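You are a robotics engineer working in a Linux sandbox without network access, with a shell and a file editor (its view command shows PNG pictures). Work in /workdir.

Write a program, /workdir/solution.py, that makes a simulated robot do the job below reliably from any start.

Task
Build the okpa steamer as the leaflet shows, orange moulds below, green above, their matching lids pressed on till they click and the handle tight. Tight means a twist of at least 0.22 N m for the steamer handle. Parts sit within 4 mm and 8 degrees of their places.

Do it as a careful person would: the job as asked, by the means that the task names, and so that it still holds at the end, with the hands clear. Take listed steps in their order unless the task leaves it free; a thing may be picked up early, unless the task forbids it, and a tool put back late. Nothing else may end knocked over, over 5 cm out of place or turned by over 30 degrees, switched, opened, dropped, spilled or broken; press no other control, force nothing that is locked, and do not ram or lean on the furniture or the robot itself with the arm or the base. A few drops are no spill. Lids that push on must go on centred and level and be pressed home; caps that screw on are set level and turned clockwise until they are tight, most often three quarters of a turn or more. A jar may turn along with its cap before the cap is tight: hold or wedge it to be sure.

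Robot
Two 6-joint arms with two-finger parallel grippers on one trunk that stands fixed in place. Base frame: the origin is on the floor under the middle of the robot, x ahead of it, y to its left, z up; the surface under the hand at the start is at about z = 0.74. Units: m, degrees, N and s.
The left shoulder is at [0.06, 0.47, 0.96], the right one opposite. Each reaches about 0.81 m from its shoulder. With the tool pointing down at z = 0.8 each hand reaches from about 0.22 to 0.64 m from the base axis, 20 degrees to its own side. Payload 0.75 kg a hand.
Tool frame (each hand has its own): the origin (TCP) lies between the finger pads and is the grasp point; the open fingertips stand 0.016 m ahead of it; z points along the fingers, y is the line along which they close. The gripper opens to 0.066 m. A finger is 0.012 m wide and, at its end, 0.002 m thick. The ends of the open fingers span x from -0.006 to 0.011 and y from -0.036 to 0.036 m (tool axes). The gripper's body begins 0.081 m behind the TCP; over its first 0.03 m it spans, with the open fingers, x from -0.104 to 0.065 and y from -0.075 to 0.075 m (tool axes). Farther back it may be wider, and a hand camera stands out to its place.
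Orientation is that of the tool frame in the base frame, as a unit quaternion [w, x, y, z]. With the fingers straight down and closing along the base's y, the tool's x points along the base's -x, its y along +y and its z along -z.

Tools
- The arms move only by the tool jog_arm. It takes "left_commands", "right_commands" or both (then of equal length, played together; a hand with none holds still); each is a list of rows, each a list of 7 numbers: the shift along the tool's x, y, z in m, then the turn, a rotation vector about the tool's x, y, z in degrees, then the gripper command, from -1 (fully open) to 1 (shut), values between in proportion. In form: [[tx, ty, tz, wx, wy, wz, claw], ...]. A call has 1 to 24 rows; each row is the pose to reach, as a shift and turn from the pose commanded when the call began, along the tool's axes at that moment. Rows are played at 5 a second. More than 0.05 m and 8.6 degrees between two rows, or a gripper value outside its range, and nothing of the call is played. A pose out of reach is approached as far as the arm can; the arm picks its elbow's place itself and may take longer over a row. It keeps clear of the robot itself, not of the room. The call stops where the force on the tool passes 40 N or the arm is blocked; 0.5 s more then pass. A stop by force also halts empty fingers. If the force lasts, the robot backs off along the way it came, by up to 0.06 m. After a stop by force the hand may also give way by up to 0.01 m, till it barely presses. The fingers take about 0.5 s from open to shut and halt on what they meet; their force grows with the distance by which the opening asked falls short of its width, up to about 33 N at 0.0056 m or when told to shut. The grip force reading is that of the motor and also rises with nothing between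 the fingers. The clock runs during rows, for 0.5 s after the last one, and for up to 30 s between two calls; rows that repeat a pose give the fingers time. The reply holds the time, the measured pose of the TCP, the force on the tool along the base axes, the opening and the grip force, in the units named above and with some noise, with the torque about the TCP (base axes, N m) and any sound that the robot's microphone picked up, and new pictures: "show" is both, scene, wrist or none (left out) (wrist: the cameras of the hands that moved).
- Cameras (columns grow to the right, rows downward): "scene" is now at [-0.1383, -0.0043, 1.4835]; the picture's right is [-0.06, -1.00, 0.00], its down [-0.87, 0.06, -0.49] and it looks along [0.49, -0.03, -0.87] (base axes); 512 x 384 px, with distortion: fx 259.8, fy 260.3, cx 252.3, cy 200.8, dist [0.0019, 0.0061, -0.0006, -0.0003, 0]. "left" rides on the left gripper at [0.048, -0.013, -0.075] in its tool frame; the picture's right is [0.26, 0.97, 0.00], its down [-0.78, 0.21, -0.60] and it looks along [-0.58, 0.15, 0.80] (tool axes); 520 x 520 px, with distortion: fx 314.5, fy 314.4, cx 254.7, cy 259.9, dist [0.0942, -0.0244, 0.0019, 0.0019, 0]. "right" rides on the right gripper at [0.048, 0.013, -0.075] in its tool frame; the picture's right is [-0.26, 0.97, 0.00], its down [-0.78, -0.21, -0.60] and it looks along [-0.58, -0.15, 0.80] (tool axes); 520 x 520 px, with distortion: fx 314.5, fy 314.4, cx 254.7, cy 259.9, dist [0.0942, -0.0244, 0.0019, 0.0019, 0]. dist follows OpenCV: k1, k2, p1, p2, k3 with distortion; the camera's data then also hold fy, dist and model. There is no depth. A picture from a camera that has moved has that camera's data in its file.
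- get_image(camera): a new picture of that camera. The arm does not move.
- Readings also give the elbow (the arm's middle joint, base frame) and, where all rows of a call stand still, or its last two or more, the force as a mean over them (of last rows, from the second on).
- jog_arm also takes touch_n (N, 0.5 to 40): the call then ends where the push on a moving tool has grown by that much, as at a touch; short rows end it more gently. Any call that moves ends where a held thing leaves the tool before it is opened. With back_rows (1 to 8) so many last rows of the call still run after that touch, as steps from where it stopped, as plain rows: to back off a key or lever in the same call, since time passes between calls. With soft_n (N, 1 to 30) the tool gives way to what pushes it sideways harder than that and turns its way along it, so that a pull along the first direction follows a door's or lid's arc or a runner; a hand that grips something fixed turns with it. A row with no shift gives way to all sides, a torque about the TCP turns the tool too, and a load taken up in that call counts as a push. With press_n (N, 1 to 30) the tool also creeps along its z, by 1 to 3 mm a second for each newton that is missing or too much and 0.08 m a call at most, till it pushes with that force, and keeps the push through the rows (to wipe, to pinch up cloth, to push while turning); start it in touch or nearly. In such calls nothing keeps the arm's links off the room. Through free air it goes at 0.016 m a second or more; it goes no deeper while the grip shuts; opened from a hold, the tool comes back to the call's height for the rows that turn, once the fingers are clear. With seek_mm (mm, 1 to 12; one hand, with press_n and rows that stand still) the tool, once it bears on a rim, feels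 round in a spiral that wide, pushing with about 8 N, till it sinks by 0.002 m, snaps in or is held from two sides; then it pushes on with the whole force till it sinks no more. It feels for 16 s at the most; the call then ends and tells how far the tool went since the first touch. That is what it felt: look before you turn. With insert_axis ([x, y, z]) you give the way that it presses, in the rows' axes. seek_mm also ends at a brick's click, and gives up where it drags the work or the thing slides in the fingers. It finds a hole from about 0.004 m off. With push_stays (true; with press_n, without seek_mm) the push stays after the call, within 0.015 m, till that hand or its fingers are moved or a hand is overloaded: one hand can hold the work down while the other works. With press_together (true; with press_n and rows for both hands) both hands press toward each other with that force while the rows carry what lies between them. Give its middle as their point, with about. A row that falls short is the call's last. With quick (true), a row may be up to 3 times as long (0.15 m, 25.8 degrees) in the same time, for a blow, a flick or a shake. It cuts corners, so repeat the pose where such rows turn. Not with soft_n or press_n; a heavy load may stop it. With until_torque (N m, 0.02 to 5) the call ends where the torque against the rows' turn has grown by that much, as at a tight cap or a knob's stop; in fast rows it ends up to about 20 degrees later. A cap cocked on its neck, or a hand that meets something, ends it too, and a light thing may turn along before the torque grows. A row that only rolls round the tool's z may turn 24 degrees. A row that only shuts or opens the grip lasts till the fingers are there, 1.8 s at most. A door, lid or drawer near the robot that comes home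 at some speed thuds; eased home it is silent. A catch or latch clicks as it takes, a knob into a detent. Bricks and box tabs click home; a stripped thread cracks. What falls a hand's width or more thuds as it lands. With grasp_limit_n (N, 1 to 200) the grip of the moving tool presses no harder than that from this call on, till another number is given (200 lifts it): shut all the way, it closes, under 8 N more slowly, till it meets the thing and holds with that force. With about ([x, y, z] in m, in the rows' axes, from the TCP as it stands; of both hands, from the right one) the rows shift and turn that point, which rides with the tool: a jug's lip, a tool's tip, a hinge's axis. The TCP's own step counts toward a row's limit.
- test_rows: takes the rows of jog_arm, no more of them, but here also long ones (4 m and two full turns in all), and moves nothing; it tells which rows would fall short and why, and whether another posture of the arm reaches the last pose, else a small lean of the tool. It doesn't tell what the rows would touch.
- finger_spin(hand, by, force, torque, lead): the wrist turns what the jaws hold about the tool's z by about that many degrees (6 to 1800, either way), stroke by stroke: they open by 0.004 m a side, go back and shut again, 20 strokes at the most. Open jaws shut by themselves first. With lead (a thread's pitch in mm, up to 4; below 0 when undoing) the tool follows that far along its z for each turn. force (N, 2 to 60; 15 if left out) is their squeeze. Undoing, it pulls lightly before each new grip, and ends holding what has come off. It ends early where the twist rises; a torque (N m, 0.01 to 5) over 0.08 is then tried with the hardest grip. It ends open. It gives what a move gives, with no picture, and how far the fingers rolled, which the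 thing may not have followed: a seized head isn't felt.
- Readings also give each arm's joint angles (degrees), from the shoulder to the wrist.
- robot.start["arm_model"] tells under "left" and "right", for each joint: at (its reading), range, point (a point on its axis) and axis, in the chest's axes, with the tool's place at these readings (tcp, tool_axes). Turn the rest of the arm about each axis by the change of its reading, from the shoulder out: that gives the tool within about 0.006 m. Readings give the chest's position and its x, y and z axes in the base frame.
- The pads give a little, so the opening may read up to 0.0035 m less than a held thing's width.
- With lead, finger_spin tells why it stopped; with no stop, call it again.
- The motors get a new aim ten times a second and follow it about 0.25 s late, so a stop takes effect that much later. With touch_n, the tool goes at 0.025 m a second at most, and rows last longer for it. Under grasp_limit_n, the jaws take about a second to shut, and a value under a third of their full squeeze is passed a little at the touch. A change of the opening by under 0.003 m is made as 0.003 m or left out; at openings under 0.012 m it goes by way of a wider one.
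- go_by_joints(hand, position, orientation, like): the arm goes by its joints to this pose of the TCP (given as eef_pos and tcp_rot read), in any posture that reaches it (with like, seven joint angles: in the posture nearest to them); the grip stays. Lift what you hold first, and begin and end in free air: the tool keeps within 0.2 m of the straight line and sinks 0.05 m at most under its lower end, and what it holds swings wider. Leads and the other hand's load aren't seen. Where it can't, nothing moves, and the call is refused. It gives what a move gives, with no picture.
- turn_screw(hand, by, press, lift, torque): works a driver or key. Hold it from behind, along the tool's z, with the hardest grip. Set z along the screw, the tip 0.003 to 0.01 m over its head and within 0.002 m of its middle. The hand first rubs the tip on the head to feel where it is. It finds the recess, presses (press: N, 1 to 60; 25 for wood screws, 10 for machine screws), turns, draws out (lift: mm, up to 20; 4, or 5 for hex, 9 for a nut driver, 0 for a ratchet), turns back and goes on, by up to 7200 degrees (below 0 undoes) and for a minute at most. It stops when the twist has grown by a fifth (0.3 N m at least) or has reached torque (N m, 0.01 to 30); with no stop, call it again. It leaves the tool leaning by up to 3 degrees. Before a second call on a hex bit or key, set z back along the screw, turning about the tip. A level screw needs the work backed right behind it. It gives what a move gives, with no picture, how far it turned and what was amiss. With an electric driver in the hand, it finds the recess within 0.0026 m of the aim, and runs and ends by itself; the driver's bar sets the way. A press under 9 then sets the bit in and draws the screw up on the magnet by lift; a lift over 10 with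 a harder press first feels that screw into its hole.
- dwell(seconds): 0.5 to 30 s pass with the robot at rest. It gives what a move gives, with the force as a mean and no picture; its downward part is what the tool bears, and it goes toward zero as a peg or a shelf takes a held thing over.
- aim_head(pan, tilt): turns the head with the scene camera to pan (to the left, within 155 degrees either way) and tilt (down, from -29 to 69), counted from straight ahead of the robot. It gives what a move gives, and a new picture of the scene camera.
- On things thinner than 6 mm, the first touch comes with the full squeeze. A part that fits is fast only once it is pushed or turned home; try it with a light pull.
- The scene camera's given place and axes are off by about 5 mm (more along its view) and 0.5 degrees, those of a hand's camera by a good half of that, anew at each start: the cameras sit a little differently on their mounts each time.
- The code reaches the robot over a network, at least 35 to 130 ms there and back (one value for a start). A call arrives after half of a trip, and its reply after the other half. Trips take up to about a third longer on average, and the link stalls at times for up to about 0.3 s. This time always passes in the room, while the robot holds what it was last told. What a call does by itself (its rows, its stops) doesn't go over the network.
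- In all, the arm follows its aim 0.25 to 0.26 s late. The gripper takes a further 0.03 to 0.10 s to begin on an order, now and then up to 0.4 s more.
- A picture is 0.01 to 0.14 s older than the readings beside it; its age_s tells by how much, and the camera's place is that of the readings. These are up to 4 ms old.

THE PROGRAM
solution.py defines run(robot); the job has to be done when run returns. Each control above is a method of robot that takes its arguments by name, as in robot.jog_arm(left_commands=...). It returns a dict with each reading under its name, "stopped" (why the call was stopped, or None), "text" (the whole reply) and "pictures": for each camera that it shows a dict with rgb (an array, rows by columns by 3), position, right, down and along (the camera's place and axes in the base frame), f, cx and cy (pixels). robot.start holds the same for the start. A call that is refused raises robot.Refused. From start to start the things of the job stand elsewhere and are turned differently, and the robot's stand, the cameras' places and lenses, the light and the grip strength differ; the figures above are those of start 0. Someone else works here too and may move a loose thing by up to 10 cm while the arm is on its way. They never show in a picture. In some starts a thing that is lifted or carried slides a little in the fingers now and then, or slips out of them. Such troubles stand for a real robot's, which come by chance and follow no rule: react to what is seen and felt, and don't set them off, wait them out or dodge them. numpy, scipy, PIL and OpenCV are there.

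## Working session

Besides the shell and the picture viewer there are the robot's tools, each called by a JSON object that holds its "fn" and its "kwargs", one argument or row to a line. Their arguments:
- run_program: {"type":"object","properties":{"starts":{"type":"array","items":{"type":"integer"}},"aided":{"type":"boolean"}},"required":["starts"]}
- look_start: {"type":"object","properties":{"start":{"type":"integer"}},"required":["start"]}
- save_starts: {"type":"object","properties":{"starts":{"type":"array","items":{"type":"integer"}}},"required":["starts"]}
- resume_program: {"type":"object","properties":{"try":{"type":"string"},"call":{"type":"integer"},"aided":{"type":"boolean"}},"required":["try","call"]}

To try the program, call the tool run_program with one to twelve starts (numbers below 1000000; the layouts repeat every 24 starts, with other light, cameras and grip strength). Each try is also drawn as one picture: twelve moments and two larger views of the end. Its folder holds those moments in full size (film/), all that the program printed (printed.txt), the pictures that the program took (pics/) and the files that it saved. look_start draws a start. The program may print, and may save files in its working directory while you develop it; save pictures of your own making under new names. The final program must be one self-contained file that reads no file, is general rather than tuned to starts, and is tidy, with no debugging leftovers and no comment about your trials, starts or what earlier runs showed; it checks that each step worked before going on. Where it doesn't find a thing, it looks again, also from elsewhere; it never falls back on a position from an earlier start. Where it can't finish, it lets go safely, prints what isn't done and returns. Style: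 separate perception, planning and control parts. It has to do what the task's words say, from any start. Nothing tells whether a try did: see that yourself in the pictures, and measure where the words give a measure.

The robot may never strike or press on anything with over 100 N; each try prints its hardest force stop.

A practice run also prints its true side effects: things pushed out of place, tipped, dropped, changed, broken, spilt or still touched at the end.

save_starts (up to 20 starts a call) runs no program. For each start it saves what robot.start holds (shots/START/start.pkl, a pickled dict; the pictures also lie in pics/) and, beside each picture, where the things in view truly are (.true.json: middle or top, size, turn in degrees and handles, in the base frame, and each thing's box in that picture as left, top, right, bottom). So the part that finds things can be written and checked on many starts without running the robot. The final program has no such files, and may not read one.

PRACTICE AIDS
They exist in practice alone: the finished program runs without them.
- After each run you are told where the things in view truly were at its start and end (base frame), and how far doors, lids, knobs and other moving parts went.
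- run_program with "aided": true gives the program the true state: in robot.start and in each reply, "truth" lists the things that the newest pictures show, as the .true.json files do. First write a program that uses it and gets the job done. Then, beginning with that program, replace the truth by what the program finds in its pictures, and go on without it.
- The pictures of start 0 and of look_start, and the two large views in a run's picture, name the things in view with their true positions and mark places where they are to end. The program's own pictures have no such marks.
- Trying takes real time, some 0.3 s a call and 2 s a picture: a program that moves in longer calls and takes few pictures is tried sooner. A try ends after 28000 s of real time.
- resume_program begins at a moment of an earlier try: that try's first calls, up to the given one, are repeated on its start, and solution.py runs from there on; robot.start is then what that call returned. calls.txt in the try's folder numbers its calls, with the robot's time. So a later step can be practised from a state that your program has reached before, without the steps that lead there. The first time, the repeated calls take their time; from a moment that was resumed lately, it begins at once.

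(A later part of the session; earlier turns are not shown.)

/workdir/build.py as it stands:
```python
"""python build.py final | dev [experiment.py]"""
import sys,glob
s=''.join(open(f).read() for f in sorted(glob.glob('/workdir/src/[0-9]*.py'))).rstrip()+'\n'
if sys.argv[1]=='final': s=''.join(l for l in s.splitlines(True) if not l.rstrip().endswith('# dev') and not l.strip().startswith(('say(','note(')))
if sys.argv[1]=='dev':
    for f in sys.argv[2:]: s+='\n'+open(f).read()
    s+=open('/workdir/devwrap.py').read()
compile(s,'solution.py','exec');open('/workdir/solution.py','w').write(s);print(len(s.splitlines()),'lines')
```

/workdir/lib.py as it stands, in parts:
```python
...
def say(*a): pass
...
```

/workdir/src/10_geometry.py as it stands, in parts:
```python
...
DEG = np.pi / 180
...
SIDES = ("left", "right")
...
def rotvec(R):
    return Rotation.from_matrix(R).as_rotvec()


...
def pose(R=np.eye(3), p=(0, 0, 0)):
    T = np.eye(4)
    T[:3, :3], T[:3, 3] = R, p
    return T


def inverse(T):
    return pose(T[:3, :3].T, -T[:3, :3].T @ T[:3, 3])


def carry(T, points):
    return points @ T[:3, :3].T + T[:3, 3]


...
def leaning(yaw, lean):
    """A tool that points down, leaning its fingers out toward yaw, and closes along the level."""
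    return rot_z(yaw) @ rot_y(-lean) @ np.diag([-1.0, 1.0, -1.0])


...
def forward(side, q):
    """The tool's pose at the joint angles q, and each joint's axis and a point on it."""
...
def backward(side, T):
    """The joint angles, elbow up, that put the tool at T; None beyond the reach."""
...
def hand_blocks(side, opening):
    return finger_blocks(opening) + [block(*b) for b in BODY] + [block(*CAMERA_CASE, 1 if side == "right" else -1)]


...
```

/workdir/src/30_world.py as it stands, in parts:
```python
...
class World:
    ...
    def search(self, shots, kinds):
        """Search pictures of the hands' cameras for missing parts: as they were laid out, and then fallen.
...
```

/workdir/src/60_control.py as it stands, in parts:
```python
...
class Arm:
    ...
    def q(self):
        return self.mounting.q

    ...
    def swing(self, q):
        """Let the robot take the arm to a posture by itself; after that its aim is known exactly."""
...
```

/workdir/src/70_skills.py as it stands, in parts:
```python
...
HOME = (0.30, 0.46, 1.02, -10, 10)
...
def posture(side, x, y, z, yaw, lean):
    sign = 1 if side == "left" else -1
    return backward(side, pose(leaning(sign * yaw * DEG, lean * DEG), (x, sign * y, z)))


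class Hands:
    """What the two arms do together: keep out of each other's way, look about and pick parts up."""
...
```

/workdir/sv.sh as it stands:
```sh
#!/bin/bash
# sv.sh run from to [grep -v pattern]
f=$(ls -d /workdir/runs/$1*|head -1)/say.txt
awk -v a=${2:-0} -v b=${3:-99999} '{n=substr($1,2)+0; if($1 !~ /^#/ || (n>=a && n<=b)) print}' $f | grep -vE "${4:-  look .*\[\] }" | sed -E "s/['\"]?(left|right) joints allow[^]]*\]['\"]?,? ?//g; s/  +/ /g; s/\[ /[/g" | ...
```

```bash
cd /workdir; export OMP_NUM_THREADS=1 OPENBLAS_NUM_THREADS=1; cat > exp/e_trunk.py <<'EOF'
def experiment(robot):
    import re
    h=Hands(robot);arm=h.arms['left']
    for s,a in h.arms.items(): a.swing(posture(s,*HOME))
    arm.swing(posture('left',.36,.15,.95,-40,0))
    C=forward('left',arm.aimed)[0];out=[]
    for y in (-.1,0.02,.15,.3,.45,.6):
        for z in (.76,.86):
            for yaw,lean in ((0,0),(-90,0),(0,35),(-25,30),(-60,35),(-60,0),(0,60),(-45,-20)):
                Ts=[pose(leaning(yaw*DEG,lean*DEG),(x,y,z)) for x in np.linspace(.43,.2,24)]
                rows=[[*(inverse(C)@T)[:3,3].tolist(),*(rotvec((inverse(C)@T)[:3,:3])/DEG).tolist(),-1] for T in Ts]
                try: r=robot.test_rows(left_commands=rows)
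                except robot.Refused as e: say('ref',e);continue
                out.append((y,z,yaw,lean,r['text']))
                if len(out)<4: say(r['text'][-900:])
    _pk.dump(out,open('trunk.pkl','wb'))
EOF
python build.py dev exp/e_trunk.py
python - <<'EOF'
from lib import *
for d in ('020_start190','019_start170'):
    log,notes=pickle.load(open(f'runs/{d}/log.pkl','rb'))
    for n in notes:
        if n[1]=='try' and n[2]=='spacer' and sum(n[4])>1.2: print(d,n[0],np.round(n[3][:3,3],3),np.round(n[3][:3,2],2),np.round(n[4],2),n[5])
EOF
```

```text
2332 lines
020_start190 46 [0.26 0.57 0.74] [-0.01 -0.    1.  ] [0.88 0.9 ] True
020_start190 46 [0.26 0.57 0.74] [-0.01  0.    1.  ] [0.9  0.88] True
020_start190 46 [0.26 0.57 0.74] [-0.01 -0.    1.  ] [0.9  0.88] True
020_start190 46 [0.26 0.57 0.74] [-0.01  0.    1.  ] [0.9  0.88] True
020_start190 46 [0.43 0.52 0.74] [0.02 0.03 1.  ] [0.67 0.56 0.   0.64] True
020_start190 46 [0.43 0.52 0.74] [0.02 0.01 1.  ] [0.65 0.66 0.57 0.  ] True
020_start190 46 [0.54 0.28 0.75] [-1.    0.01  0.01] [0.83 0.58 0.   0.   0.   0.  ] True
020_start190 46 [0.56 0.29 0.76] [-1.   -0.   -0.02] [0.74 0.67 0.   0.   0.   0.  ] True
020_start190 46 [0.68 0.19 0.75] [-0.05 -1.   -0.06] [0.8  0.   0.   0.66 0.   0.67 0.56 0.   0.72] True
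020_start190 46 [0.68 0.19 0.75] [-0.04 -1.   -0.07] [0.79 0.77 0.69 0.67 0.   0.   0.   0.   0.  ] True
020_start190 46 [0.71 0.35 0.76] [ 0.16  0.98 -0.13] [0.71 0.55] True
020_start190 46 [0.71 0.35 0.75] [ 0.16  0.99 -0.03] [0.74 0.56] True
020_start190 46 [0.36 0.54 0.76] [1.   0.   0.01] [0.67 0.   0.56 0.  ] True
020_start190 46 [0.36 0.53 0.76] [1. 0. 0.] [0.65 0.56 0.   0.  ] True
020_start190 46 [0.71 0.36 0.75] [0.23 0.97 0.03] [0.6 0.7] True
020_start190 66 [0.72 0.41 0.76] [-0.1  -0.97 -0.23] [0.63 0.   0.58] True
020_start190 66 [0.72 0.41 0.76] [ 0.01 -0.98 -0.17] [0.66 0.58 0.  ] True
020_start190 73 [0.72 0.36 0.76] [-0.01  1.    0.02] [0.7  0.65 0.  ] True
020_start190 73 [0.72 0.36 0.76] [-0.01  1.    0.02] [0.69 0.62 0.  ] True
020_start190 73 [0.75 0.37 0.75] [-0.29  0.95  0.11] [0.71 0.   0.66] True
020_start190 73 [0.76 0.38 0.74] [-0.38  0.91  0.16] [0.73 0.69 0.  ] True
020_start190 73 [0.72 0.37 0.76] [ 0.69  0.69 -0.23] [0.72 0.63 0.  ] True
020_start190 73 [0.71 0.37 0.77] [ 0.61  0.71 -0.34] [0.69 0.59 0.73] True
020_start190 80 [0.72 0.4  0.76] [-0.25 -0.96  0.08] [0.68 0.59 0.  ] True
020_start190 80 [0.72 0.4  0.76] [-0.25 -0.96  0.07] [0.67 0.59 0.  ] True
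020_start190 80 [0.73 0.4  0.76] [-0.27 -0.96  0.03] [0.62 0.67 0.  ] True
020_start190 80 [0.72 0.4  0.76] [-0.26 -0.96  0.07] [0.66 0.61 0.  ] True
020_start190 80 [0.61 0.35 0.76] [-0.99  0.01 -0.12] [0.75 0.81] True
020_start190 261 [0.72 0.36 0.76] [-0.11  0.98  0.17] [0.72 0.63] True
020_start190 261 [0.72 0.36 0.76] [-0.12  0.98  0.17] [0.74 0.64] True
020_start190 261 [0.73 0.36 0.75] [-0.17  0.97  0.16] [0.75 0.61] True
020_start190 261 [0.73 0.36 0.75] [-0.16  0.97  0.16] [0.72 0.62] True
020_start190 312 [0.26 0.57 0.74] [0. 0. 1.] [0.91 0.85] True
020_start190 312 [0.26 0.57 0.74] [0. 0. 1.] [0.91 0.85] True
020_start190 312 [0.71 0.35 0.76] [ 0.28  0.95 -0.12] [0.73 0.59 0.  ] True
020_start190 312 [0.71 0.35 0.76] [ 0.28  0.95 -0.12] [0.72 0.58 0.  ] True
020_start190 312 [0.71 0.35 0.76] [0.08 1.   0.01] [0.68 0.59 0.  ] True
020_start190 312 [0.71 0.35 0.76] [0.11 0.99 0.02] [0.69 0.6  0.  ] True
020_start190 312 [0.68 0.19 0.75] [-0.14 -0.99  0.01] [0.66 0.65 0.   0.64 0.   0.  ] True
020_start190 312 [0.68 0.19 0.75] [-0.13 -0.99  0.02] [0.67 0.63 0.64 0.   0.   0.  ] True
020_start190 312 [0.73 0.39 0.75] [-0.29 -0.95  0.12] [0.74 0.59 0.  ] True
020_start190 312 [0.73 0.39 0.75] [-0.29 -0.95  0.1 ] [0.71 0.6  0.  ] True
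020_start190 312 [ 0.32 -0.04  0.75] [-1.    0.02 -0.04] [0.66 0.84 0.  ] True
020_start190 312 [ 0.32 -0.04  0.75] [-1.    0.02 -0.04] [0.81 0.66 0.  ] True
020_start190 312 [ 0.51 -0.55  0.75] [-0.99 -0.01  0.13] [0.67 0.58 0.   0.  ] True
020_start190 312 [0.75 0.23 0.74] [-0.8  -0.06  0.59] [0.83 0.83 0.84 0.69] True
020_start190 321 [0.71 0.37 0.76] [ 0.42  0.8  -0.44] [0.69 0.58] True
020_start190 321 [0.76 0.13 0.77] [ 0.11  0.99 -0.02] [0.59 0.   0.62] True
020_start190 370 [0.72 0.49 0.75] [-0.07  0.01  1.  ] [0.65 0.6  0.   0.59] True
020_start190 370 [0.72 0.49 0.75] [-0.09  0.02  1.  ] [0.65 0.56 0.59 0.  ] True
020_start190 370 [0.72 0.51 0.74] [ 0.06 -0.03  1.  ] [0.7  0.   0.61 0.61] True
020_start190 370 [0.72 0.51 0.74] [ 0.04 -0.02  1.  ] [0.69 0.62 0.62 0.59] True
020_start190 370 [0.71 0.45 0.76] [-0.2  -0.98  0.08] [0.81 0.61 0.  ] True
020_start190 370 [0.71 0.45 0.76] [-0.18 -0.98  0.09] [0.8  0.67 0.  ] True
020_start190 370 [0.72 0.35 0.76] [ 0.35  0.9  -0.25] [0.72 0.6 ] True
020_start190 370 [0.71 0.35 0.76] [ 0.34  0.9  -0.26] [0.72 0.58 0.66] True
020_start190 370 [0.71 0.35 0.76] [ 0.24  0.97 -0.01] [0.66 0.62] True
020_start190 370 [0.71 0.35 0.76] [ 0.26  0.97 -0.02] [0.64 0.64] True
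020_start190 370 [0.69 0.24 0.76] [ 0.25  0.96 -0.12] [0.68 0.61 0.   0.96 0.   0.57 0.   0.  ] True
020_start190 370 [0.69 0.24 0.76] [ 0.25  0.96 -0.12] [0.68 0.56 0.   0.   0.   0.  ] True
020_start190 370 [ 0.6  -0.14  0.77] [-1.    0.04 -0.05] [0.69 0.58 0.64 0.   0.   0.   0.  ] True
020_start190 370 [0.71 0.45 0.75] [-0.21 -0.97  0.07] [0.67 0.8  0.  ] True
020_start190 370 [0.71 0.45 0.75] [-0.17 -0.98  0.08] [0.78 0.71 0.  ] True
020_start190 370 [0.77 0.24 0.76] [-0.87 -0.17  0.47] [0.83 0.   0.   0.58] True
020_start190 370 [0.78 0.24 0.76] [-0.82 -0.16  0.55] [0.86 0.78 0.   0.  ] True
020_start190 370 [0.72 0.22 0.77] [ 0.74 -0.17 -0.65] [0.   0.6  0.56 0.79] True
020_start190 370 [0.71 0.45 0.76] [-0.09  0.99  0.12] [0.63 0.   0.   0.65] True
020_start190 370 [0.71 0.45 0.76] [-0.03  0.99  0.1 ] [0.74 0.7  0.   0.57] True
020_start190 383 [0.71 0.35 0.76] [ 0.29  0.95 -0.09] [0.66 0.64 0.  ] True
020_start190 383 [0.71 0.35 0.76] [ 0.21  0.96 -0.17] [0.62 0.61 0.  ] True
020_start190 383 [0.73 0.39 0.75] [-0.37 -0.92  0.13] [0.74 0.56 0.  ] True
020_start190 383 [0.73 0.39 0.75] [-0.37 -0.92  0.12] [0.73 0.57 0.  ] True
020_start190 402 [0.77 0.51 0.76] [-1.   -0.05  0.08] [0.72 0.63] True
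020_start190 402 [0.78 0.51 0.76] [-1.   -0.06  0.07] [0.69 0.64] True
020_start190 449 [0.26 0.57 0.74] [0. 0. 1.] [0.84 0.9 ] True
020_start190 449 [0.26 0.57 0.74] [0. 0. 1.] [0.9  0.85] True
020_start190 449 [0.26 0.57 0.74] [0. 0. 1.] [0.9  0.85] True
020_start190 449 [0.26 0.57 0.74] [0. 0. 1.] [0.9  0.85] True
020_start190 449 [0.72 0.4  0.75] [-0.19 -0.98  0.06] [0.77 0.58] True
020_start190 449 [0.67 0.19 0.76] [-0.06 -1.   -0.05] [0.67 0.   0.   0.74 0.   0.64 0.   0.  ] True
020_start190 449 [0.67 0.19 0.76] [-0.07 -1.   -0.05] [0.79 0.67 0.64 0.   0.   0.   0.6  0.   0.  ] True
020_start190 449 [ 0.32 -0.04  0.76] [-1.    0.02  0.05] [0.67 0.78 0.  ] True
020_start190 449 [ 0.33 -0.02  0.76] [-1.    0.01  0.02] [0.88 0.57 0.  ] True
020_start190 449 [0.73 0.23 0.77] [ 0.84  0.18 -0.51] [0.82 0.   0.   0.7  0.  ] True
020_start190 449 [0.74 0.25 0.75] [-0.8  -0.24  0.55] [0.85 0.   0.   0.7  0.56] True
020_start190 458 [0.79 0.24 0.74] [-0.15 -0.99  0.01] [0.71 0.59 0.  ] True
020_start190 458 [0.79 0.24 0.74] [-0.11 -0.99 -0.  ] [0.69 0.6  0.  ] False
020_start190 458 [0.77 0.12 0.76] [ 0.18  0.98 -0.07] [0.59 0.63] True
020_start190 458 [0.78 0.12 0.78] [ 0.15  0.99 -0.06] [0.92 0.58] False
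020_start190 507 [0.26 0.57 0.74] [0. 0. 1.] [0.88 0.9 ] True
020_start190 507 [0.26 0.57 0.74] [0. 0. 1.] [0.9  0.88] True
020_start190 507 [0.26 0.57 0.74] [0. 0. 1.] [0.9  0.88] True
020_start190 507 [0.26 0.57 0.74] [0. 0. 1.] [0.9  0.88] True
020_start190 507 [0.71 0.35 0.76] [ 0.29  0.95 -0.14] [0.72 0.61 0.  ] True
020_start190 507 [0.71 0.35 0.76] [ 0.27  0.95 -0.15] [0.72 0.6  0.  ] True
020_start190 507 [0.71 0.35 0.76] [ 0.29  0.96 -0.04] [0.66 0.67 0.56] True
020_start190 507 [0.71 0.35 0.76] [ 0.33  0.94 -0.03] [0.67 0.61 0.  ] True
020_start190 507 [0.73 0.39 0.75] [-0.3  -0.94  0.14] [0.71 0.59 0.  ] True
020_start190 507 [0.73 0.39 0.75] [-0.33 -0.94  0.04] [0.71 0.59 0.  ] True
020_start190 507 [ 0.27 -0.04  0.75] [ 1.   -0.02  0.04] [0.62 0.81 0.  ] True
020_start190 507 [0.67 0.19 0.77] [-0.15 -0.99  0.02] [0.67 0.69 0.   0.6  0.   0.  ] True
020_start190 507 [0.67 0.19 0.76] [-0.14 -0.99  0.01] [0.66 0.65 0.61 0.   0.   0.  ] True
020_start190 507 [0.72 0.5  0.75] [-0.17 -0.98  0.06] [0.82 0.55] True
020_start190 507 [0.72 0.5  0.76] [-0.18 -0.98  0.07] [0.82 0.58] True
020_start190 507 [ 0.32 -0.11  0.75] [-1.    0.02 -0.03] [0.63 0.   0.59] True
020_start190 507 [ 0.32 -0.11  0.75] [-1.    0.02 -0.03] [0.63 0.59 0.  ] True
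020_start190 507 [0.74 0.24 0.75] [-0.8  -0.18  0.57] [0.85 0.71 0.73 0.  ] True
020_start190 516 [0.8  0.19 0.76] [-0.16 -0.99 -0.  ] [0.76 0.   0.99] True
020_start190 524 [0.78 0.14 0.76] [ 0.12  0.99 -0.04] [0.76 0.66 0.  ] True
020_start190 524 [0.78 0.14 0.76] [ 0.12  0.99 -0.03] [0.76 0.66 0.  ] True
020_start190 524 [0.77 0.2  0.76] [-0.17 -0.98  0.07] [0.7  0.65 0.  ] True
020_start190 524 [0.77 0.2  0.77] [-0.18 -0.98  0.07] [0.71 0.65 0.  ] True
020_start190 571 [ 0.51 -0.29  0.74] [ 0.03 -0.05  1.  ] [0.75 0.68 0.   0.   0.  ] True
020_start190 571 [ 0.51 -0.29  0.74] [ 0.04 -0.06  1.  ] [0.76 0.67 0.   0.   0.  ] True
020_start190 571 [ 0.5  -0.25  0.75] [-0.03 -0.03  1.  ] [0.78 0.58 0.   0.   0.   0.  ] True
020_start190 571 [ 0.5  -0.24  0.75] [-0.05 -0.02  1.  ] [0.67 0.   0.   0.59 0.   0.  ] True
020_start190 571 [0.76 0.41 0.75] [-0.23 -0.97  0.11] [0.85 0.56 0.  ] True
020_start190 571 [0.75 0.41 0.75] [-0.22 -0.97  0.11] [0.86 0.58 0.  ] True
020_start190 571 [0.69 0.33 0.75] [0.16 0.99 0.02] [0.63 0.62] True
020_start190 571 [0.69 0.33 0.75] [ 0.12  0.99 -0.02] [0.64 0.63] True
020_start190 571 [0.72 0.36 0.76] [ 0.71 -0.43 -0.56] [0.65 0.61] False
020_start190 571 [0.73 0.12 0.76] [0.11 0.99 0.  ] [0.64 0.59 0.58 0.   0.55 0.   0.  ] True
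020_start190 571 [0.72 0.13 0.77] [ 0.08  1.   -0.  ] [0.69 0.6  0.   0.65 0.56 0.   0.  ] True
020_start190 571 [0.69 0.43 0.75] [-0.2  -0.97  0.12] [0.75 0.68 0.  ] True
020_start190 571 [0.69 0.43 0.76] [-0.18 -0.97  0.14] [0.76 0.7  0.  ] True
020_start190 571 [ 0.4  -0.03  0.75] [ 1.   -0.   -0.04] [0.74 0.58 0.   0.   0.   0.  ] True
020_start190 571 [ 0.4  -0.03  0.75] [ 1.   -0.01 -0.04] [0.8  0.56 0.   0.   0.   0.  ] True
020_start190 571 [ 0.67 -0.26  0.76] [-0.32 -0.91  0.25] [0.7  0.   0.64 0.   0.  ] True
020_start190 571 [ 0.66 -0.25  0.75] [-0.31 -0.92  0.24] [0.71 0.58 0.   0.59 0.  ] True
020_start190 571 [0.67 0.22 0.76] [ 0.79  0.15 -0.6 ] [0.84 0.   0.   0.62 0.   0.63] False
020_start190 571 [0.62 0.14 0.76] [0.05 1.   0.08] [0.65 0.   0.   0.56 0.   0.  ] True
020_start190 571 [0.62 0.14 0.76] [0.05 1.   0.08] [0.67 0.56 0.   0.   0.   0.  ] True
020_start190 571 [ 0.57 -0.16  0.76] [ 0.9  -0.43 -0.  ] [0.72 0.62 0.   0.   0.  ] True
020_start190 584 [0.79 0.19 0.75] [-0.31 -0.93  0.19] [0.65 0.58] True
020_start190 584 [0.77 0.14 0.76] [ 0.33  0.93 -0.17] [0.68 0.   0.58] True
020_start190 584 [0.77 0.14 0.75] [ 0.34  0.92 -0.18] [0.7  0.58 0.  ] True
020_start190 591 [0.67 0.14 0.75] [-0.34  0.89  0.3 ] [0.69 0.68] True
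020_start190 591 [0.67 0.14 0.75] [-0.34  0.89  0.3 ] [0.69 0.7 ] True
020_start190 605 [0.68 0.54 0.76] [ 0.13 -0.98 -0.17] [0.75 0.57 0.57] True
020_start190 652 [0.26 0.57 0.74] [-0.  0.  1.] [0.89 0.85] True
020_start190 652 [0.26 0.57 0.74] [-0.  0.  1.] [0.89 0.85] True
020_start190 652 [0.7  0.35 0.76] [-0.12 -0.99  0.01] [0.81 0.   0.58 0.  ] True
020_start190 652 [0.67 0.19 0.76] [-0.06 -1.   -0.05] [0.75 0.   0.   0.66 0.   0.65 0.61 0.   0.  ] True
020_start190 652 [0.67 0.19 0.76] [-0.06 -1.   -0.05] [0.75 0.65 0.65 0.   0.   0.   0.   0.  ] True
020_start190 652 [0.68 0.19 0.75] [-0.07 -1.   -0.05] [0.75 0.   0.   0.65 0.   0.65 0.59 0.   0.  ] True
020_start190 652 [0.67 0.19 0.75] [-0.06 -1.   -0.05] [0.76 0.65 0.65 0.   0.   0.   0.   0.  ] True
020_start190 652 [0.56 0.28 0.75] [-1.   -0.01 -0.02] [0.76 0.59 0.   0.   0.   0.  ] True
020_start190 652 [0.55 0.29 0.77] [-1.    0.01 -0.  ] [0.74 0.58 0.   0.   0.   0.  ] True
020_start190 652 [0.7  0.35 0.76] [ 0.3   0.94 -0.14] [0.7  0.57] True
020_start190 652 [0.66 0.14 0.76] [0.06 1.   0.05] [0.68 0.   0.   0.55 0.77 0.   0.   0.  ] True
020_start190 652 [0.66 0.14 0.76] [0.06 1.   0.05] [0.77 0.65 0.66 0.   0.   0.   0.   0.  ] True
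020_start190 666 [0.71 0.36 0.76] [ 0.34  0.92 -0.19] [0.  0.6 0.6] True
020_start190 666 [0.71 0.36 0.77] [ 0.44  0.74 -0.51] [0.59 0.7  0.  ] True
020_start190 666 [0.71 0.37 0.76] [ 0.35  0.88 -0.33] [0.63 0.   0.58] True
020_start190 666 [0.76 0.13 0.76] [ 0.21  0.98 -0.06] [0.61 0.64 0.56] True
020_start190 672 [0.72 0.4  0.76] [ 0.   -1.   -0.04] [0.59 0.6  0.58] True
020_start190 672 [0.69 0.3  0.76] [-0.17 -0.98  0.07] [0.69 0.56 0.  ] True
020_start190 672 [0.69 0.3  0.76] [-0.16 -0.98  0.07] [0.69 0.56 0.  ] True
020_start190 672 [0.56 0.29 0.76] [ 0.98 -0.01  0.19] [0.58 0.74] True
020_start190 672 [0.56 0.3  0.75] [ 0.98 -0.01  0.17] [0.77 0.6 ] True
020_start190 685 [0.73 0.36 0.76] [-0.23  0.97  0.04] [0.67 0.68] True
020_start190 685 [0.72 0.36 0.76] [-0.14  0.95  0.26] [0.67 0.67] True
020_start190 685 [0.74 0.36 0.75] [-0.3   0.95  0.11] [0.68 0.   0.6 ] True
020_start190 685 [0.74 0.36 0.75] [-0.28  0.95  0.11] [0.71 0.63 0.  ] True
020_start190 732 [0.26 0.57 0.74] [0. 0. 1.] [0.84 0.92] True
020_start190 732 [0.26 0.57 0.74] [0. 0. 1.] [0.91 0.84] True
020_start190 732 [0.26 0.57 0.74] [0. 0. 1.] [0.91 0.84] True
020_start190 732 [0.26 0.57 0.74] [0. 0. 1.] [0.91 0.84] True
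020_start190 732 [0.44 0.21 0.76] [0.02 0.07 1.  ] [0.65 0.57 0.   0.  ] True
020_start190 732 [0.44 0.21 0.76] [-0.02  0.05  1.  ] [0.64 0.58 0.   0.  ] True
020_start190 732 [0.44 0.21 0.76] [-0.    0.06  1.  ] [0.64 0.59 0.   0.   0.  ] True
020_start190 732 [0.71 0.35 0.76] [ 0.28  0.95 -0.13] [0.74 0.6  0.  ] True
020_start190 732 [0.71 0.35 0.76] [ 0.27  0.95 -0.14] [0.7  0.57 0.57] True
020_start190 732 [ 0.27 -0.04  0.75] [ 1.   -0.03  0.03] [0.67 0.67 0.  ] True
020_start190 732 [ 0.27 -0.03  0.76] [ 1.   -0.01  0.04] [0.82 0.71 0.  ] True
020_start190 791 [ 0.51 -0.29  0.74] [ 0.   -0.02  1.  ] [0.74 0.56 0.   0.   0.  ] True
020_start190 791 [0.72 0.51 0.74] [ 0.01 -0.03  1.  ] [0.59 0.6  0.   0.61] True
020_start190 791 [0.72 0.51 0.74] [ 0.02 -0.03  1.  ] [0.67 0.61 0.59 0.  ] True
020_start190 791 [0.71 0.45 0.76] [-0.21 -0.98  0.08] [0.83 0.65 0.  ] True
020_start190 791 [0.71 0.45 0.76] [-0.2  -0.98  0.08] [0.83 0.65 0.  ] True
020_start190 791 [0.77 0.38 0.75] [ 0.22  0.97 -0.07] [0.82 0.55 0.  ] True
020_start190 791 [0.72 0.34 0.75] [ 0.31  0.95 -0.09] [0.77 0.64] True
020_start190 791 [0.71 0.34 0.75] [ 0.32  0.94 -0.11] [0.77 0.64] True
020_start190 791 [0.71 0.35 0.76] [ 0.24  0.97 -0.01] [0.66 0.62] True
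020_start190 791 [0.71 0.35 0.76] [ 0.11  0.99 -0.01] [0.64 0.6 ] True
020_start190 791 [0.8  0.41 0.75] [-0.04  0.99  0.13] [0.75 0.   0.   0.64] True
020_start190 791 [0.69 0.25 0.75] [ 0.26  0.96 -0.1 ] [0.67 0.   0.   0.97 0.   0.  ] True
020_start190 791 [0.69 0.25 0.75] [ 0.27  0.96 -0.11] [0.97 0.67 0.56 0.   0.   0.   0.   0.  ] True
020_start190 791 [ 0.6  -0.14  0.77] [-1.    0.05 -0.04] [0.69 0.6  0.61 0.   0.   0.   0.  ] True
020_start190 791 [ 0.6  -0.14  0.77] [-1.    0.03 -0.01] [0.68 0.   0.56 0.   0.   0.  ] True
020_start190 791 [0.71 0.45 0.75] [-0.19 -0.98  0.11] [0.69 0.68 0.  ] True
020_start190 791 [0.71 0.45 0.75] [-0.2  -0.98  0.08] [0.69 0.77 0.  ] True
020_start190 791 [ 0.67 -0.26  0.75] [-0.32 -0.91  0.26] [0.72 0.   0.59 0.   0.  ] True
020_start190 791 [ 0.67 -0.26  0.75] [-0.27 -0.94  0.2 ] [0.71 0.56 0.63 0.   0.  ] True
020_start190 791 [0.69 0.22 0.76] [ 0.86  0.49 -0.17] [0.66 0.56 0.   0.   0.   0.65] True
020_start190 791 [ 0.49 -0.27  0.76] [ 0.21  0.98 -0.01] [0.73 0.63 0.6  0.67 0.63] True
```

{"fn": "run_program", "kwargs": {
  "starts": [187],
  "aided": true
}}

```text
start 187: the program ran to its end; ended at 9 s after 99 calls; force stops 0; side effects: none; picture: runs/021_start187/film.png
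truly, at the start (base frame, m): steamer foot middle [0.531, 0.002, 0.815], turned -92.0 degrees; steamer tier middle [0.551, 0.34, 0.761], turned -93.0 degrees; orange mould middle [0.321, 0.476, 0.764], turned -86.0 degrees; orange mould middle [0.364, 0.368, 0.773], turned 150.0 degrees; orange mould middle [0.345, 0.261, 0.773], turned -169.0 degrees; steamer tier middle [0.549, -0.325, 0.761], turned -90.0 degrees; green mould middle [0.336, -0.438, 0.77], turned -58.0 degrees; green mould middle [0.365, -0.253, 0.773], turned 90.0 degrees; green mould middle [0.383, 0.041, 0.764], turned -142.0 degrees; spacer tube middle [0.429, 0.343, 0.774], turned 9.0 degrees; orange lid middle [0.652, 0.141, 0.757], turned -3.0 degrees; orange lid middle [0.458, 0.178, 0.761], turned 135.0 degrees; orange lid middle [0.32, 0.157, 0.757], turned 153.0 degrees; green lid middle [0.631, -0.134, 0.758], turned -180.0 degrees; green lid middle [0.444, -0.179, 0.761], turned -6.0 degrees; green lid middle [0.371, -0.067, 0.752], turned -157.0 degrees
truly, at the end (base frame, m): steamer foot middle [0.531, 0.002, 0.815], turned -92.0 degrees; steamer tier middle [0.551, 0.34, 0.761], turned -93.0 degrees; orange mould middle [0.321, 0.476, 0.764], turned -86.0 degrees; orange mould middle [0.364, 0.368, 0.773], turned 150.0 degrees; orange mould middle [0.345, 0.261, 0.773], turned -169.0 degrees; steamer tier middle [0.549, -0.325, 0.761], turned -90.0 degrees; green mould middle [0.336, -0.438, 0.77], turned -58.0 degrees; green mould middle [0.365, -0.253, 0.773], turned 90.0 degrees; green mould middle [0.383, 0.041, 0.764], turned -142.0 degrees; spacer tube middle [0.429, 0.343, 0.774], turned 9.0 degrees; orange lid middle [0.652, 0.141, 0.757], turned -3.0 degrees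; orange lid middle [0.458, 0.178, 0.761], turned 135.0 degrees; orange lid middle [0.32, 0.157, 0.757], turned 153.0 degrees; green lid middle [0.631, -0.134, 0.758], turned -180.0 degrees; green lid middle [0.444, -0.179, 0.761], turned -6.0 degrees; green lid middle [0.371, -0.067, 0.752], turned -157.0 degrees
calls 100 real 32 cpu 1 MB 113
```

```bash
cd /workdir; export OMP_NUM_THREADS=1 OPENBLAS_NUM_THREADS=1; head -c 1200 runs/021_start187/say.txt; python - <<'EOF'
from lib import *
import re
out=pickle.load(open('runs/021_start187/trunk.pkl','rb'))
print(len(out));print(out[20][4][:700])
EOF
```

```text
#4 left hand would fall short: row 1, 2, 3, 4, 5, 6, 7, 8, 9, 10, 11, 12, 13, 14, 15, 16, 17, 18, 21, 22, 23, 24 (row 1: joint 2 at its end (1 is at the shoulder); short by 0.103 m and 12.0 degrees; no clear posture reaches the last pose from here; it does with the tool turned by [-11.0, 11.0, 0.0] degrees about the base axes)
#5 left hand would fall short: row 1, 2, 3, 4, 5, 6, 7, 8, 9, 10, 11, 12, 13, 14, 15, 16, 17, 18, 19, 20, 21, 22, 23, 24 (row 1: joint 2 at its end (1 is at the shoulder); short by 0.103 m and 15.0 degrees; no clear posture reaches the last pose from here)
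#6 left hand would fall short: row 1, 2, 3, 4, 5, 6, 7, 8, 9, 17, 18, 19, 20, 21, 22, 23, 24 (row 1: joint 2 at its end (1 is at the shoulder); short by 0.036 m and 6.0 degrees; no clear posture reaches the last pose from here)
96
left hand would fall short: row 14, 17, 18, 19, 20, 21, 22, 23, 24 (row 14: the arm can't take that pose from this posture; short by 0.008 m and 0.0 degrees; no clear posture reaches the last pose from here)
```

```bash
cd /workdir; export OMP_NUM_THREADS=1 OPENBLAS_NUM_THREADS=1; python - <<'EOF'
from lib import *
import re
out=pickle.load(open('runs/021_start187/trunk.pkl','rb'))
xs=np.linspace(.43,.2,24);B=np.array(hand_blocks('left',.066))
for y,z,yaw,lean,t in out:
    m=re.search(r'short: row ([0-9, ]+)\(',t);rows=set(int(a) for a in m.group(1).replace(' ','').split(',') if a) if m else set()
    # first bad row after a good one whose posture is within joint limits
    good=[k for k in range(1,25) if k not in rows]
    if not good or good[-1]==24: 
        if good: 
            T=pose(leaning(yaw*DEG,lean*DEG),(.2,y,z));P=carry(T,B.reshape(-1,3));print(y,z,yaw,lean,'all ok to corner',np.round(P[P[:,0].argmin()],3).tolist())
        continue
    k=good[0]
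    while k not in rows: k+=1
    T=pose(leaning(yaw*DEG,lean*DEG),(xs[k-1],y,z));q=backward('left',T)
    if q is None or q[1]>68*DEG or q[2]>150*DEG or q[4]<5*DEG or q[4]>120*DEG: continue
    P=carry(T,B.reshape(-1,3));j=P[:,0].argmin();wr=T[:3,3]-.2*T[:3,2]
    print(y,z,yaw,lean,'bad at x %.2f'%xs[k-1],'corner',np.round(P[j],3).tolist(),'blk',j//8,'wrist',np.round(wr,3).tolist(),'q',np.round(q/DEG).astype(int).tolist()[:5])
EOF
```

```text
-0.1 0.76 0 0 bad at x 0.23 corner [0.164, -0.1, 0.86] blk 7 wrist [0.23, -0.1, 0.96] q [-73, 68, 33, 0, 79]
-0.1 0.76 0 35 bad at x 0.27 corner [0.109, -0.146, 0.928] blk 5 wrist [0.155, -0.1, 0.924] q [-81, 65, 46, 38, 68]
-0.1 0.76 -25 30 bad at x 0.27 corner [0.118, -0.08, 0.941] blk 5 wrist [0.179, -0.058, 0.933] q [-77, 55, 65, 33, 46]
-0.1 0.76 -60 35 bad at x 0.27 corner [0.149, 0.017, 0.928] blk 5 wrist [0.213, -0.001, 0.924] q [-72, 48, 81, 24, 17]
-0.1 0.86 0 0 all ok to corner [0.134, -0.1, 0.96]
-0.1 0.86 -90 0 all ok to corner [0.122, -0.119, 0.937]
-0.1 0.86 0 35 all ok to corner [0.039, -0.146, 1.028]
-0.1 0.86 -25 30 all ok to corner [0.048, -0.08, 1.041]
-0.1 0.86 -60 35 all ok to corner [0.079, 0.017, 1.028]
-0.1 0.86 -60 0 all ok to corner [0.123, -0.123, 0.937]
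-0.1 0.86 0 60 all ok to corner [-0.017, -0.146, 0.944]
0.02 0.76 0 0 bad at x 0.23 corner [0.164, 0.02, 0.86] blk 7 wrist [0.23, 0.02, 0.96] q [-69, 42, 86, 0, 52]
0.02 0.76 -90 0 bad at x 0.25 corner [0.172, 0.001, 0.837] blk 4 wrist [0.25, 0.02, 0.96] q [-67, 43, 84, 0, 53]
0.02 0.76 0 35 bad at x 0.27 corner [0.109, -0.026, 0.928] blk 5 wrist [0.155, 0.02, 0.924] q [-78, 43, 92, 49, 48]
0.02 0.76 -25 30 bad at x 0.26 corner [0.108, 0.04, 0.941] blk 5 wrist [0.169, 0.062, 0.933] q [-75, 37, 103, 51, 30]
0.02 0.76 -60 0 bad at x 0.24 corner [0.163, -0.003, 0.837] blk 4 wrist [0.24, 0.02, 0.96] q [-68, 42, 85, 0, 53]
0.02 0.76 0 60 bad at x 0.36 corner [0.143, -0.026, 0.844] blk 5 wrist [0.187, 0.02, 0.86] q [-74, 53, 87, 81, 58]
0.02 0.76 -45 -20 bad at x 0.22 corner [0.169, -0.014, 0.805] blk 3 wrist [0.268, -0.028, 0.948] q [-67, 53, 65, -8, 80]
0.02 0.86 0 0 all ok to corner [0.134, 0.02, 0.96]
0.02 0.86 -90 0 all ok to corner [0.122, 0.001, 0.937]
0.02 0.86 0 35 all ok to corner [0.039, -0.026, 1.028]
0.02 0.86 -25 30 all ok to corner [0.048, 0.04, 1.041]
0.02 0.86 -60 35 all ok to corner [0.079, 0.137, 1.028]
0.02 0.86 -60 0 all ok to corner [0.123, -0.003, 0.937]
0.02 0.86 0 60 all ok to corner [-0.017, -0.026, 0.944]
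0.02 0.86 -45 -20 all ok to corner [0.149, -0.014, 0.905]
0.15 0.76 0 0 bad at x 0.23 corner [0.164, 0.15, 0.86] blk 7 wrist [0.23, 0.15, 0.96] q [-62, 26, 118, 0, 36]
0.15 0.76 -90 0 bad at x 0.25 corner [0.172, 0.131, 0.837] blk 4 wrist [0.25, 0.15, 0.96] q [-59, 27, 116, 0, 37]
0.15 0.76 0 35 bad at x 0.27 corner [0.109, 0.104, 0.928] blk 5 wrist [0.155, 0.15, 0.924] q [-73, 29, 124, 68, 36]
0.15 0.76 -25 30 bad at x 0.26 corner [0.108, 0.17, 0.941] blk 5 wrist [0.169, 0.192, 0.933] q [-69, 24, 132, 88, 20]
0.15 0.76 -60 35 bad at x 0.27 corner [0.149, 0.267, 0.928] blk 5 wrist [0.213, 0.249, 0.924] q [-55, 24, 138, -171, 17]
0.15 0.76 -60 0 bad at x 0.24 corner [0.163, 0.127, 0.837] blk 4 wrist [0.24, 0.15, 0.96] q [-61, 27, 117, 0, 37]
0.15 0.76 0 60 bad at x 0.35 corner [0.133, 0.104, 0.844] blk 5 wrist [0.177, 0.15, 0.86] q [-70, 42, 120, 98, 55]
0.15 0.76 -45 -20 bad at x 0.22 corner [0.169, 0.116, 0.805] blk 3 wrist [0.268, 0.102, 0.948] q [-61, 35, 103, -6, 62]
0.15 0.86 0 0 all ok to corner [0.134, 0.15, 0.96]
0.15 0.86 -90 0 all ok to corner [0.122, 0.131, 0.937]
0.15 0.86 0 35 all ok to corner [0.039, 0.104, 1.028]
0.15 0.86 -25 30 all ok to corner [0.048, 0.17, 1.041]
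0.15 0.86 -60 35 all ok to corner [0.079, 0.267, 1.028]
0.15 0.86 -60 0 all ok to corner [0.123, 0.127, 0.937]
0.15 0.86 0 60 all ok to corner [-0.017, 0.104, 0.944]
0.15 0.86 -45 -20 all ok to corner [0.149, 0.116, 0.905]
0.3 0.76 0 0 bad at x 0.23 corner [0.164, 0.3, 0.86] blk 7 wrist [0.23, 0.3, 0.96] q [-45, 13, 145, 0, 22]
0.3 0.76 -90 0 bad at x 0.25 corner [0.172, 0.281, 0.837] blk 4 wrist [0.25, 0.3, 0.96] q [-42, 15, 142, 0, 24]
0.3 0.76 -60 0 bad at x 0.24 corner [0.163, 0.277, 0.837] blk 4 wrist [0.24, 0.3, 0.96] q [-43, 14, 143, 0, 23]
0.3 0.76 0 60 bad at x 0.41 corner [0.193, 0.254, 0.844] blk 5 wrist [0.237, 0.3, 0.86] q [-44, 38, 139, 135, 58]
0.3 0.76 -45 -20 bad at x 0.22 corner [0.169, 0.266, 0.805] blk 3 wrist [0.268, 0.252, 0.948] q [-46, 22, 132, -1, 47]
0.3 0.86 0 0 all ok to corner [0.134, 0.3, 0.96]
0.3 0.86 -90 0 all ok to corner [0.122, 0.281, 0.937]
0.3 0.86 0 35 all ok to corner [0.039, 0.254, 1.028]
0.3 0.86 -25 30 all ok to corner [0.048, 0.32, 1.041]
0.3 0.86 -60 35 all ok to corner [0.079, 0.417, 1.028]
0.3 0.86 -60 0 all ok to corner [0.123, 0.277, 0.937]
0.3 0.86 0 60 all ok to corner [-0.017, 0.254, 0.944]
0.3 0.86 -45 -20 all ok to corner [0.149, 0.266, 0.905]
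0.45 0.76 -45 -20 bad at x 0.22 corner [0.169, 0.416, 0.805] blk 3 wrist [0.268, 0.402, 0.948] q [-18, 15, 149, 15, 36]
0.45 0.86 0 0 all ok to corner [0.134, 0.45, 0.96]
0.45 0.86 -45 -20 bad at x 0.20 corner [0.149, 0.416, 0.905] blk 3 wrist [0.248, 0.402, 1.048] q [-20, -12, 149, 9, 62]
0.6 0.76 0 0 bad at x 0.23 corner [0.164, 0.6, 0.86] blk 7 wrist [0.23, 0.6, 0.96] q [37, 11, 150, 0, 19]
0.6 0.76 -90 0 bad at x 0.25 corner [0.172, 0.581, 0.837] blk 4 wrist [0.25, 0.6, 0.96] q [34, 12, 147, 0, 21]
0.6 0.76 -60 35 bad at x 0.26 corner [0.139, 0.717, 0.928] blk 5 wrist [0.203, 0.699, 0.924] q [58, 24, 138, -45, 46]
0.6 0.76 -60 0 bad at x 0.24 corner [0.163, 0.577, 0.837] blk 4 wrist [0.24, 0.6, 0.96] q [36, 12, 148, 0, 20]
0.6 0.76 -45 -20 bad at x 0.22 corner [0.169, 0.566, 0.805] blk 3 wrist [0.268, 0.552, 0.948] q [21, 15, 148, 37, 31]
0.6 0.86 0 0 all ok to corner [0.134, 0.6, 0.96]
0.6 0.86 -90 0 all ok to corner [0.122, 0.581, 0.937]
0.6 0.86 0 35 all ok to corner [0.039, 0.554, 1.028]
0.6 0.86 -25 30 all ok to corner [0.048, 0.62, 1.041]
0.6 0.86 -60 35 all ok to corner [0.079, 0.717, 1.028]
0.6 0.86 -60 0 all ok to corner [0.123, 0.577, 0.937]
0.6 0.86 -45 -20 all ok to corner [0.149, 0.566, 0.905]
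```

```bash
cd /workdir; W=150 ./sv.sh 020_start180 148 175; echo; W=150 ./sv.sh 020_start189 98 135; echo;  W=150 ./sv.sh 020_start186 396 416; cat t21.py | head -30
```

```text
#148 missing ['green mould']
#148 relay handle [0.45 -0.08 0.75] left 0.6
#152 approach handle left lean 60 roll -0 moved [-0.5 0.4 0.8 0.1 0.1 0.1]
#154 pick err [-0.5 -1. 0.2 0.1 0. 0. ]
#155 width 0.0345
#157 grip change [0. 0. 0. 0. 0. 0.] None
#161 stop handle [0.3 0.21 0.75] tilt 83
#169 entry [-1.2 1.9 12.9 0.4 -0.1 0.2] [-1. 1.6 13.1 0.4 -0.1 0.1]
#170 down [-2.2 3.8 -3. 0.6 -0.1 -0. ]
#171 pushed 1 [-2. 3.3 -3.3 0.6 -0.1 -0. ] [-2.4, 3.9, 3.1] 0.0 []
#175 look ['l'] [('handle', 0)] 1
#175 released [-3.7 6.2 -5.6 1. -0.2 0.1] 0
#175 ===== tier left 0.8

#99 grip change [0.6 0. -0.8 0. 0.1 -0. ] 0.7938816334734583
#105 hover [-0.3 2.9 32.6 0.3 0.1 0. ]
#107 entry [0.1 -1.5 26.9 -0.3 -0.3 -0. ] [0.5 -1.3 26.9 -0.2 -0.3 -0. ]
#109 dip [0. 0.] [-1.8 2.8 16.1] [-2.2 4.4 10.6]
#110 down [-0.8 2.4 0.5 0.4 0.3 0. ]
#111 pushed 2 [0.2 0.5 -0.5 -0.1 -0.1 -0. ] [-3.8, 4.6, 4.2] 0.0524 []
#115 released [-0.8 -4. 0.5 0.1 0. -0. ] 0.8480802924008655
#115 SETBACK Setback('the orange mould does not sit right')
#115 ===== orange mould right 0.2
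#121 approach orange mould right lean 15 roll -0 moved [-0.2 -0.1 0.2 -0.2 0.3 0. ]
#123 pick err [0. 0.2 -0.8 -0. 0.1 -0.2]
#124 width 0.0528
#126 grip change [-2. -0. 0.9 -0. -0.2 0.2] 0.7167903431185985
#129 hover [0.9 -0.4 154.9 0.3 -0.3 0. ]
#133 entry [-0.5 0.6 26.4 -0. -0.1 0. ] [-0.6 0.5 26.4 0. -0.2 0. ]
#135 dip [0. 0.] [1.4 1.2 20.9] [0.9 0.4 18.8]

#398 released [2.1 -0.4 -1.5 0.9 0.3 0. ] 0.9219319526789742
#398 ===== green lid right 4.1
#401 approach green lid right lean 50 roll -0 moved [-0.6 -0.1 -0.5 0.1 0. 0. ]
#403 pick err [0. 0.9 0.5 0. 0.2 0.1]
#404 width 0.0
#404 SETBACK Setback('the green lid is not in the grip')
#406 ===== green lid right 4.1
#408 look ['r'] [('green lid', 0)] 3
#415 find_again green lid [0.47 -0.09 0.75] was [0.53 -0.08 0.75]
#415 SETBACK Setback('the green lid is not where it was')
# true movements of things between pictures (aided logs): t21.py run [from to]
from lib import *
log,notes=loadrun(sys.argv[1]);a,b=(int(sys.argv[2]),int(sys.argv[3])) if len(sys.argv)>2 else (0,9999)
seen=[]
for i,(n,k,r) in enumerate(log):
    if not isinstance(r,dict) or not r.get('pictures'): continue
    for t in r.get('truth') or []:
        c=np.array(t['centre'])
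        if not any(nm==t['name'] and norm(c-p)<.004 and abs(tl-t['tilt'])<4 for nm,p,tl in seen):
            seen.append((t['name'],c,t['tilt']))
            if a<=i<=b and i>47: print(i,t['name'],t['centre'],'tilt',t['tilt'])
```

```bash
cd /workdir; export OMP_NUM_THREADS=1 OPENBLAS_NUM_THREADS=1; python - <<'EOF'
from lib import *
log,notes=pickle.load(open('runs/020_start180/log.pkl','rb'))
for i in range(153,166):
    n,kw,r=log[i]
    if 'left_grip_width' in r: print(i,n,len(kw.get('left_commands',[])),r['left_grip_width'],r['left_grip_force'],r['left_eef_pos'],[l for l in r['text'].split('\n') if not l.startswith(('time_s','left','right','chest','head'))],r['stopped'])
# any other case of a hand shut on nothing
for d in sorted(glob.glob('runs/020_start*'))+sorted(glob.glob('runs/019_start*')):
    log=pickle.load(open(d+'/log.pkl','rb'))[0];prev={}
    for i,(n,kw,r) in enumerate(log):
        if isinstance(r,dict) and 'left_grip_width' in r:
            for s in SIDES:
                w=r[s+'_grip_width'];k=kw.get(s+'_commands')
                if k and k[-1][6]==1:
                    if s in prev and abs(prev[s]-w)>.0012: print(d[5:],i,s,prev[s],'->',w,r['stopped'],[l for l in r['text'].split('\n') if l.startswith('heard')])
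                    prev[s]=w
                elif k: prev.pop(s,None)
EOF
```

```text
153 jog_arm 8 0.057 0.1 [0.4098, -0.034, 0.7813] [] None
154 jog_arm 5 0.057 0.0 [0.4122, -0.0371, 0.7699] [] None
155 jog_arm 2 0.0345 32.8 [0.413, -0.037, 0.7697] [] None
156 jog_arm 6 0.036 0.2 [0.4129, -0.037, 0.805] [] None
157 jog_arm 1 0.0 25.6 [0.4131, -0.037, 0.8057] ['stopped in row 1 (left hand): the held thing left the tool; the commanded pose is now the measured one'] stopped in row 1 (left hand): the held thing left the tool; the commanded pose is now the measured one
158 jog_arm 24 0.0 25.7 [0.466, 0.1478, 0.9826] [] None
159 jog_arm 24 0.0 25.6 [0.3921, 0.379, 1.0317] [] None
160 jog_arm 14 0.0 25.8 [0.2981, 0.46, 1.0184] [] None
161 aim_head 0 0.0 25.7 [0.2977, 0.4601, 1.0178] [] None
162 jog_arm 24 0.0 26.2 [0.351, 0.3021, 0.939] [] None
163 jog_arm 22 0.0 25.8 [0.2848, 0.1615, 0.7877] [] None
164 jog_arm 4 0.0 26.8 [0.2864, 0.159, 0.7763] [] None
165 jog_arm 5 0.0 25.8 [0.2866, 0.1587, 0.7791] [] None
020_start180 156 left 0.0345 -> 0.036 None []
020_start180 157 left 0.036 -> 0.0 stopped in row 1 (left hand): the held thing left the tool; the commanded pose is now the measured one []
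```

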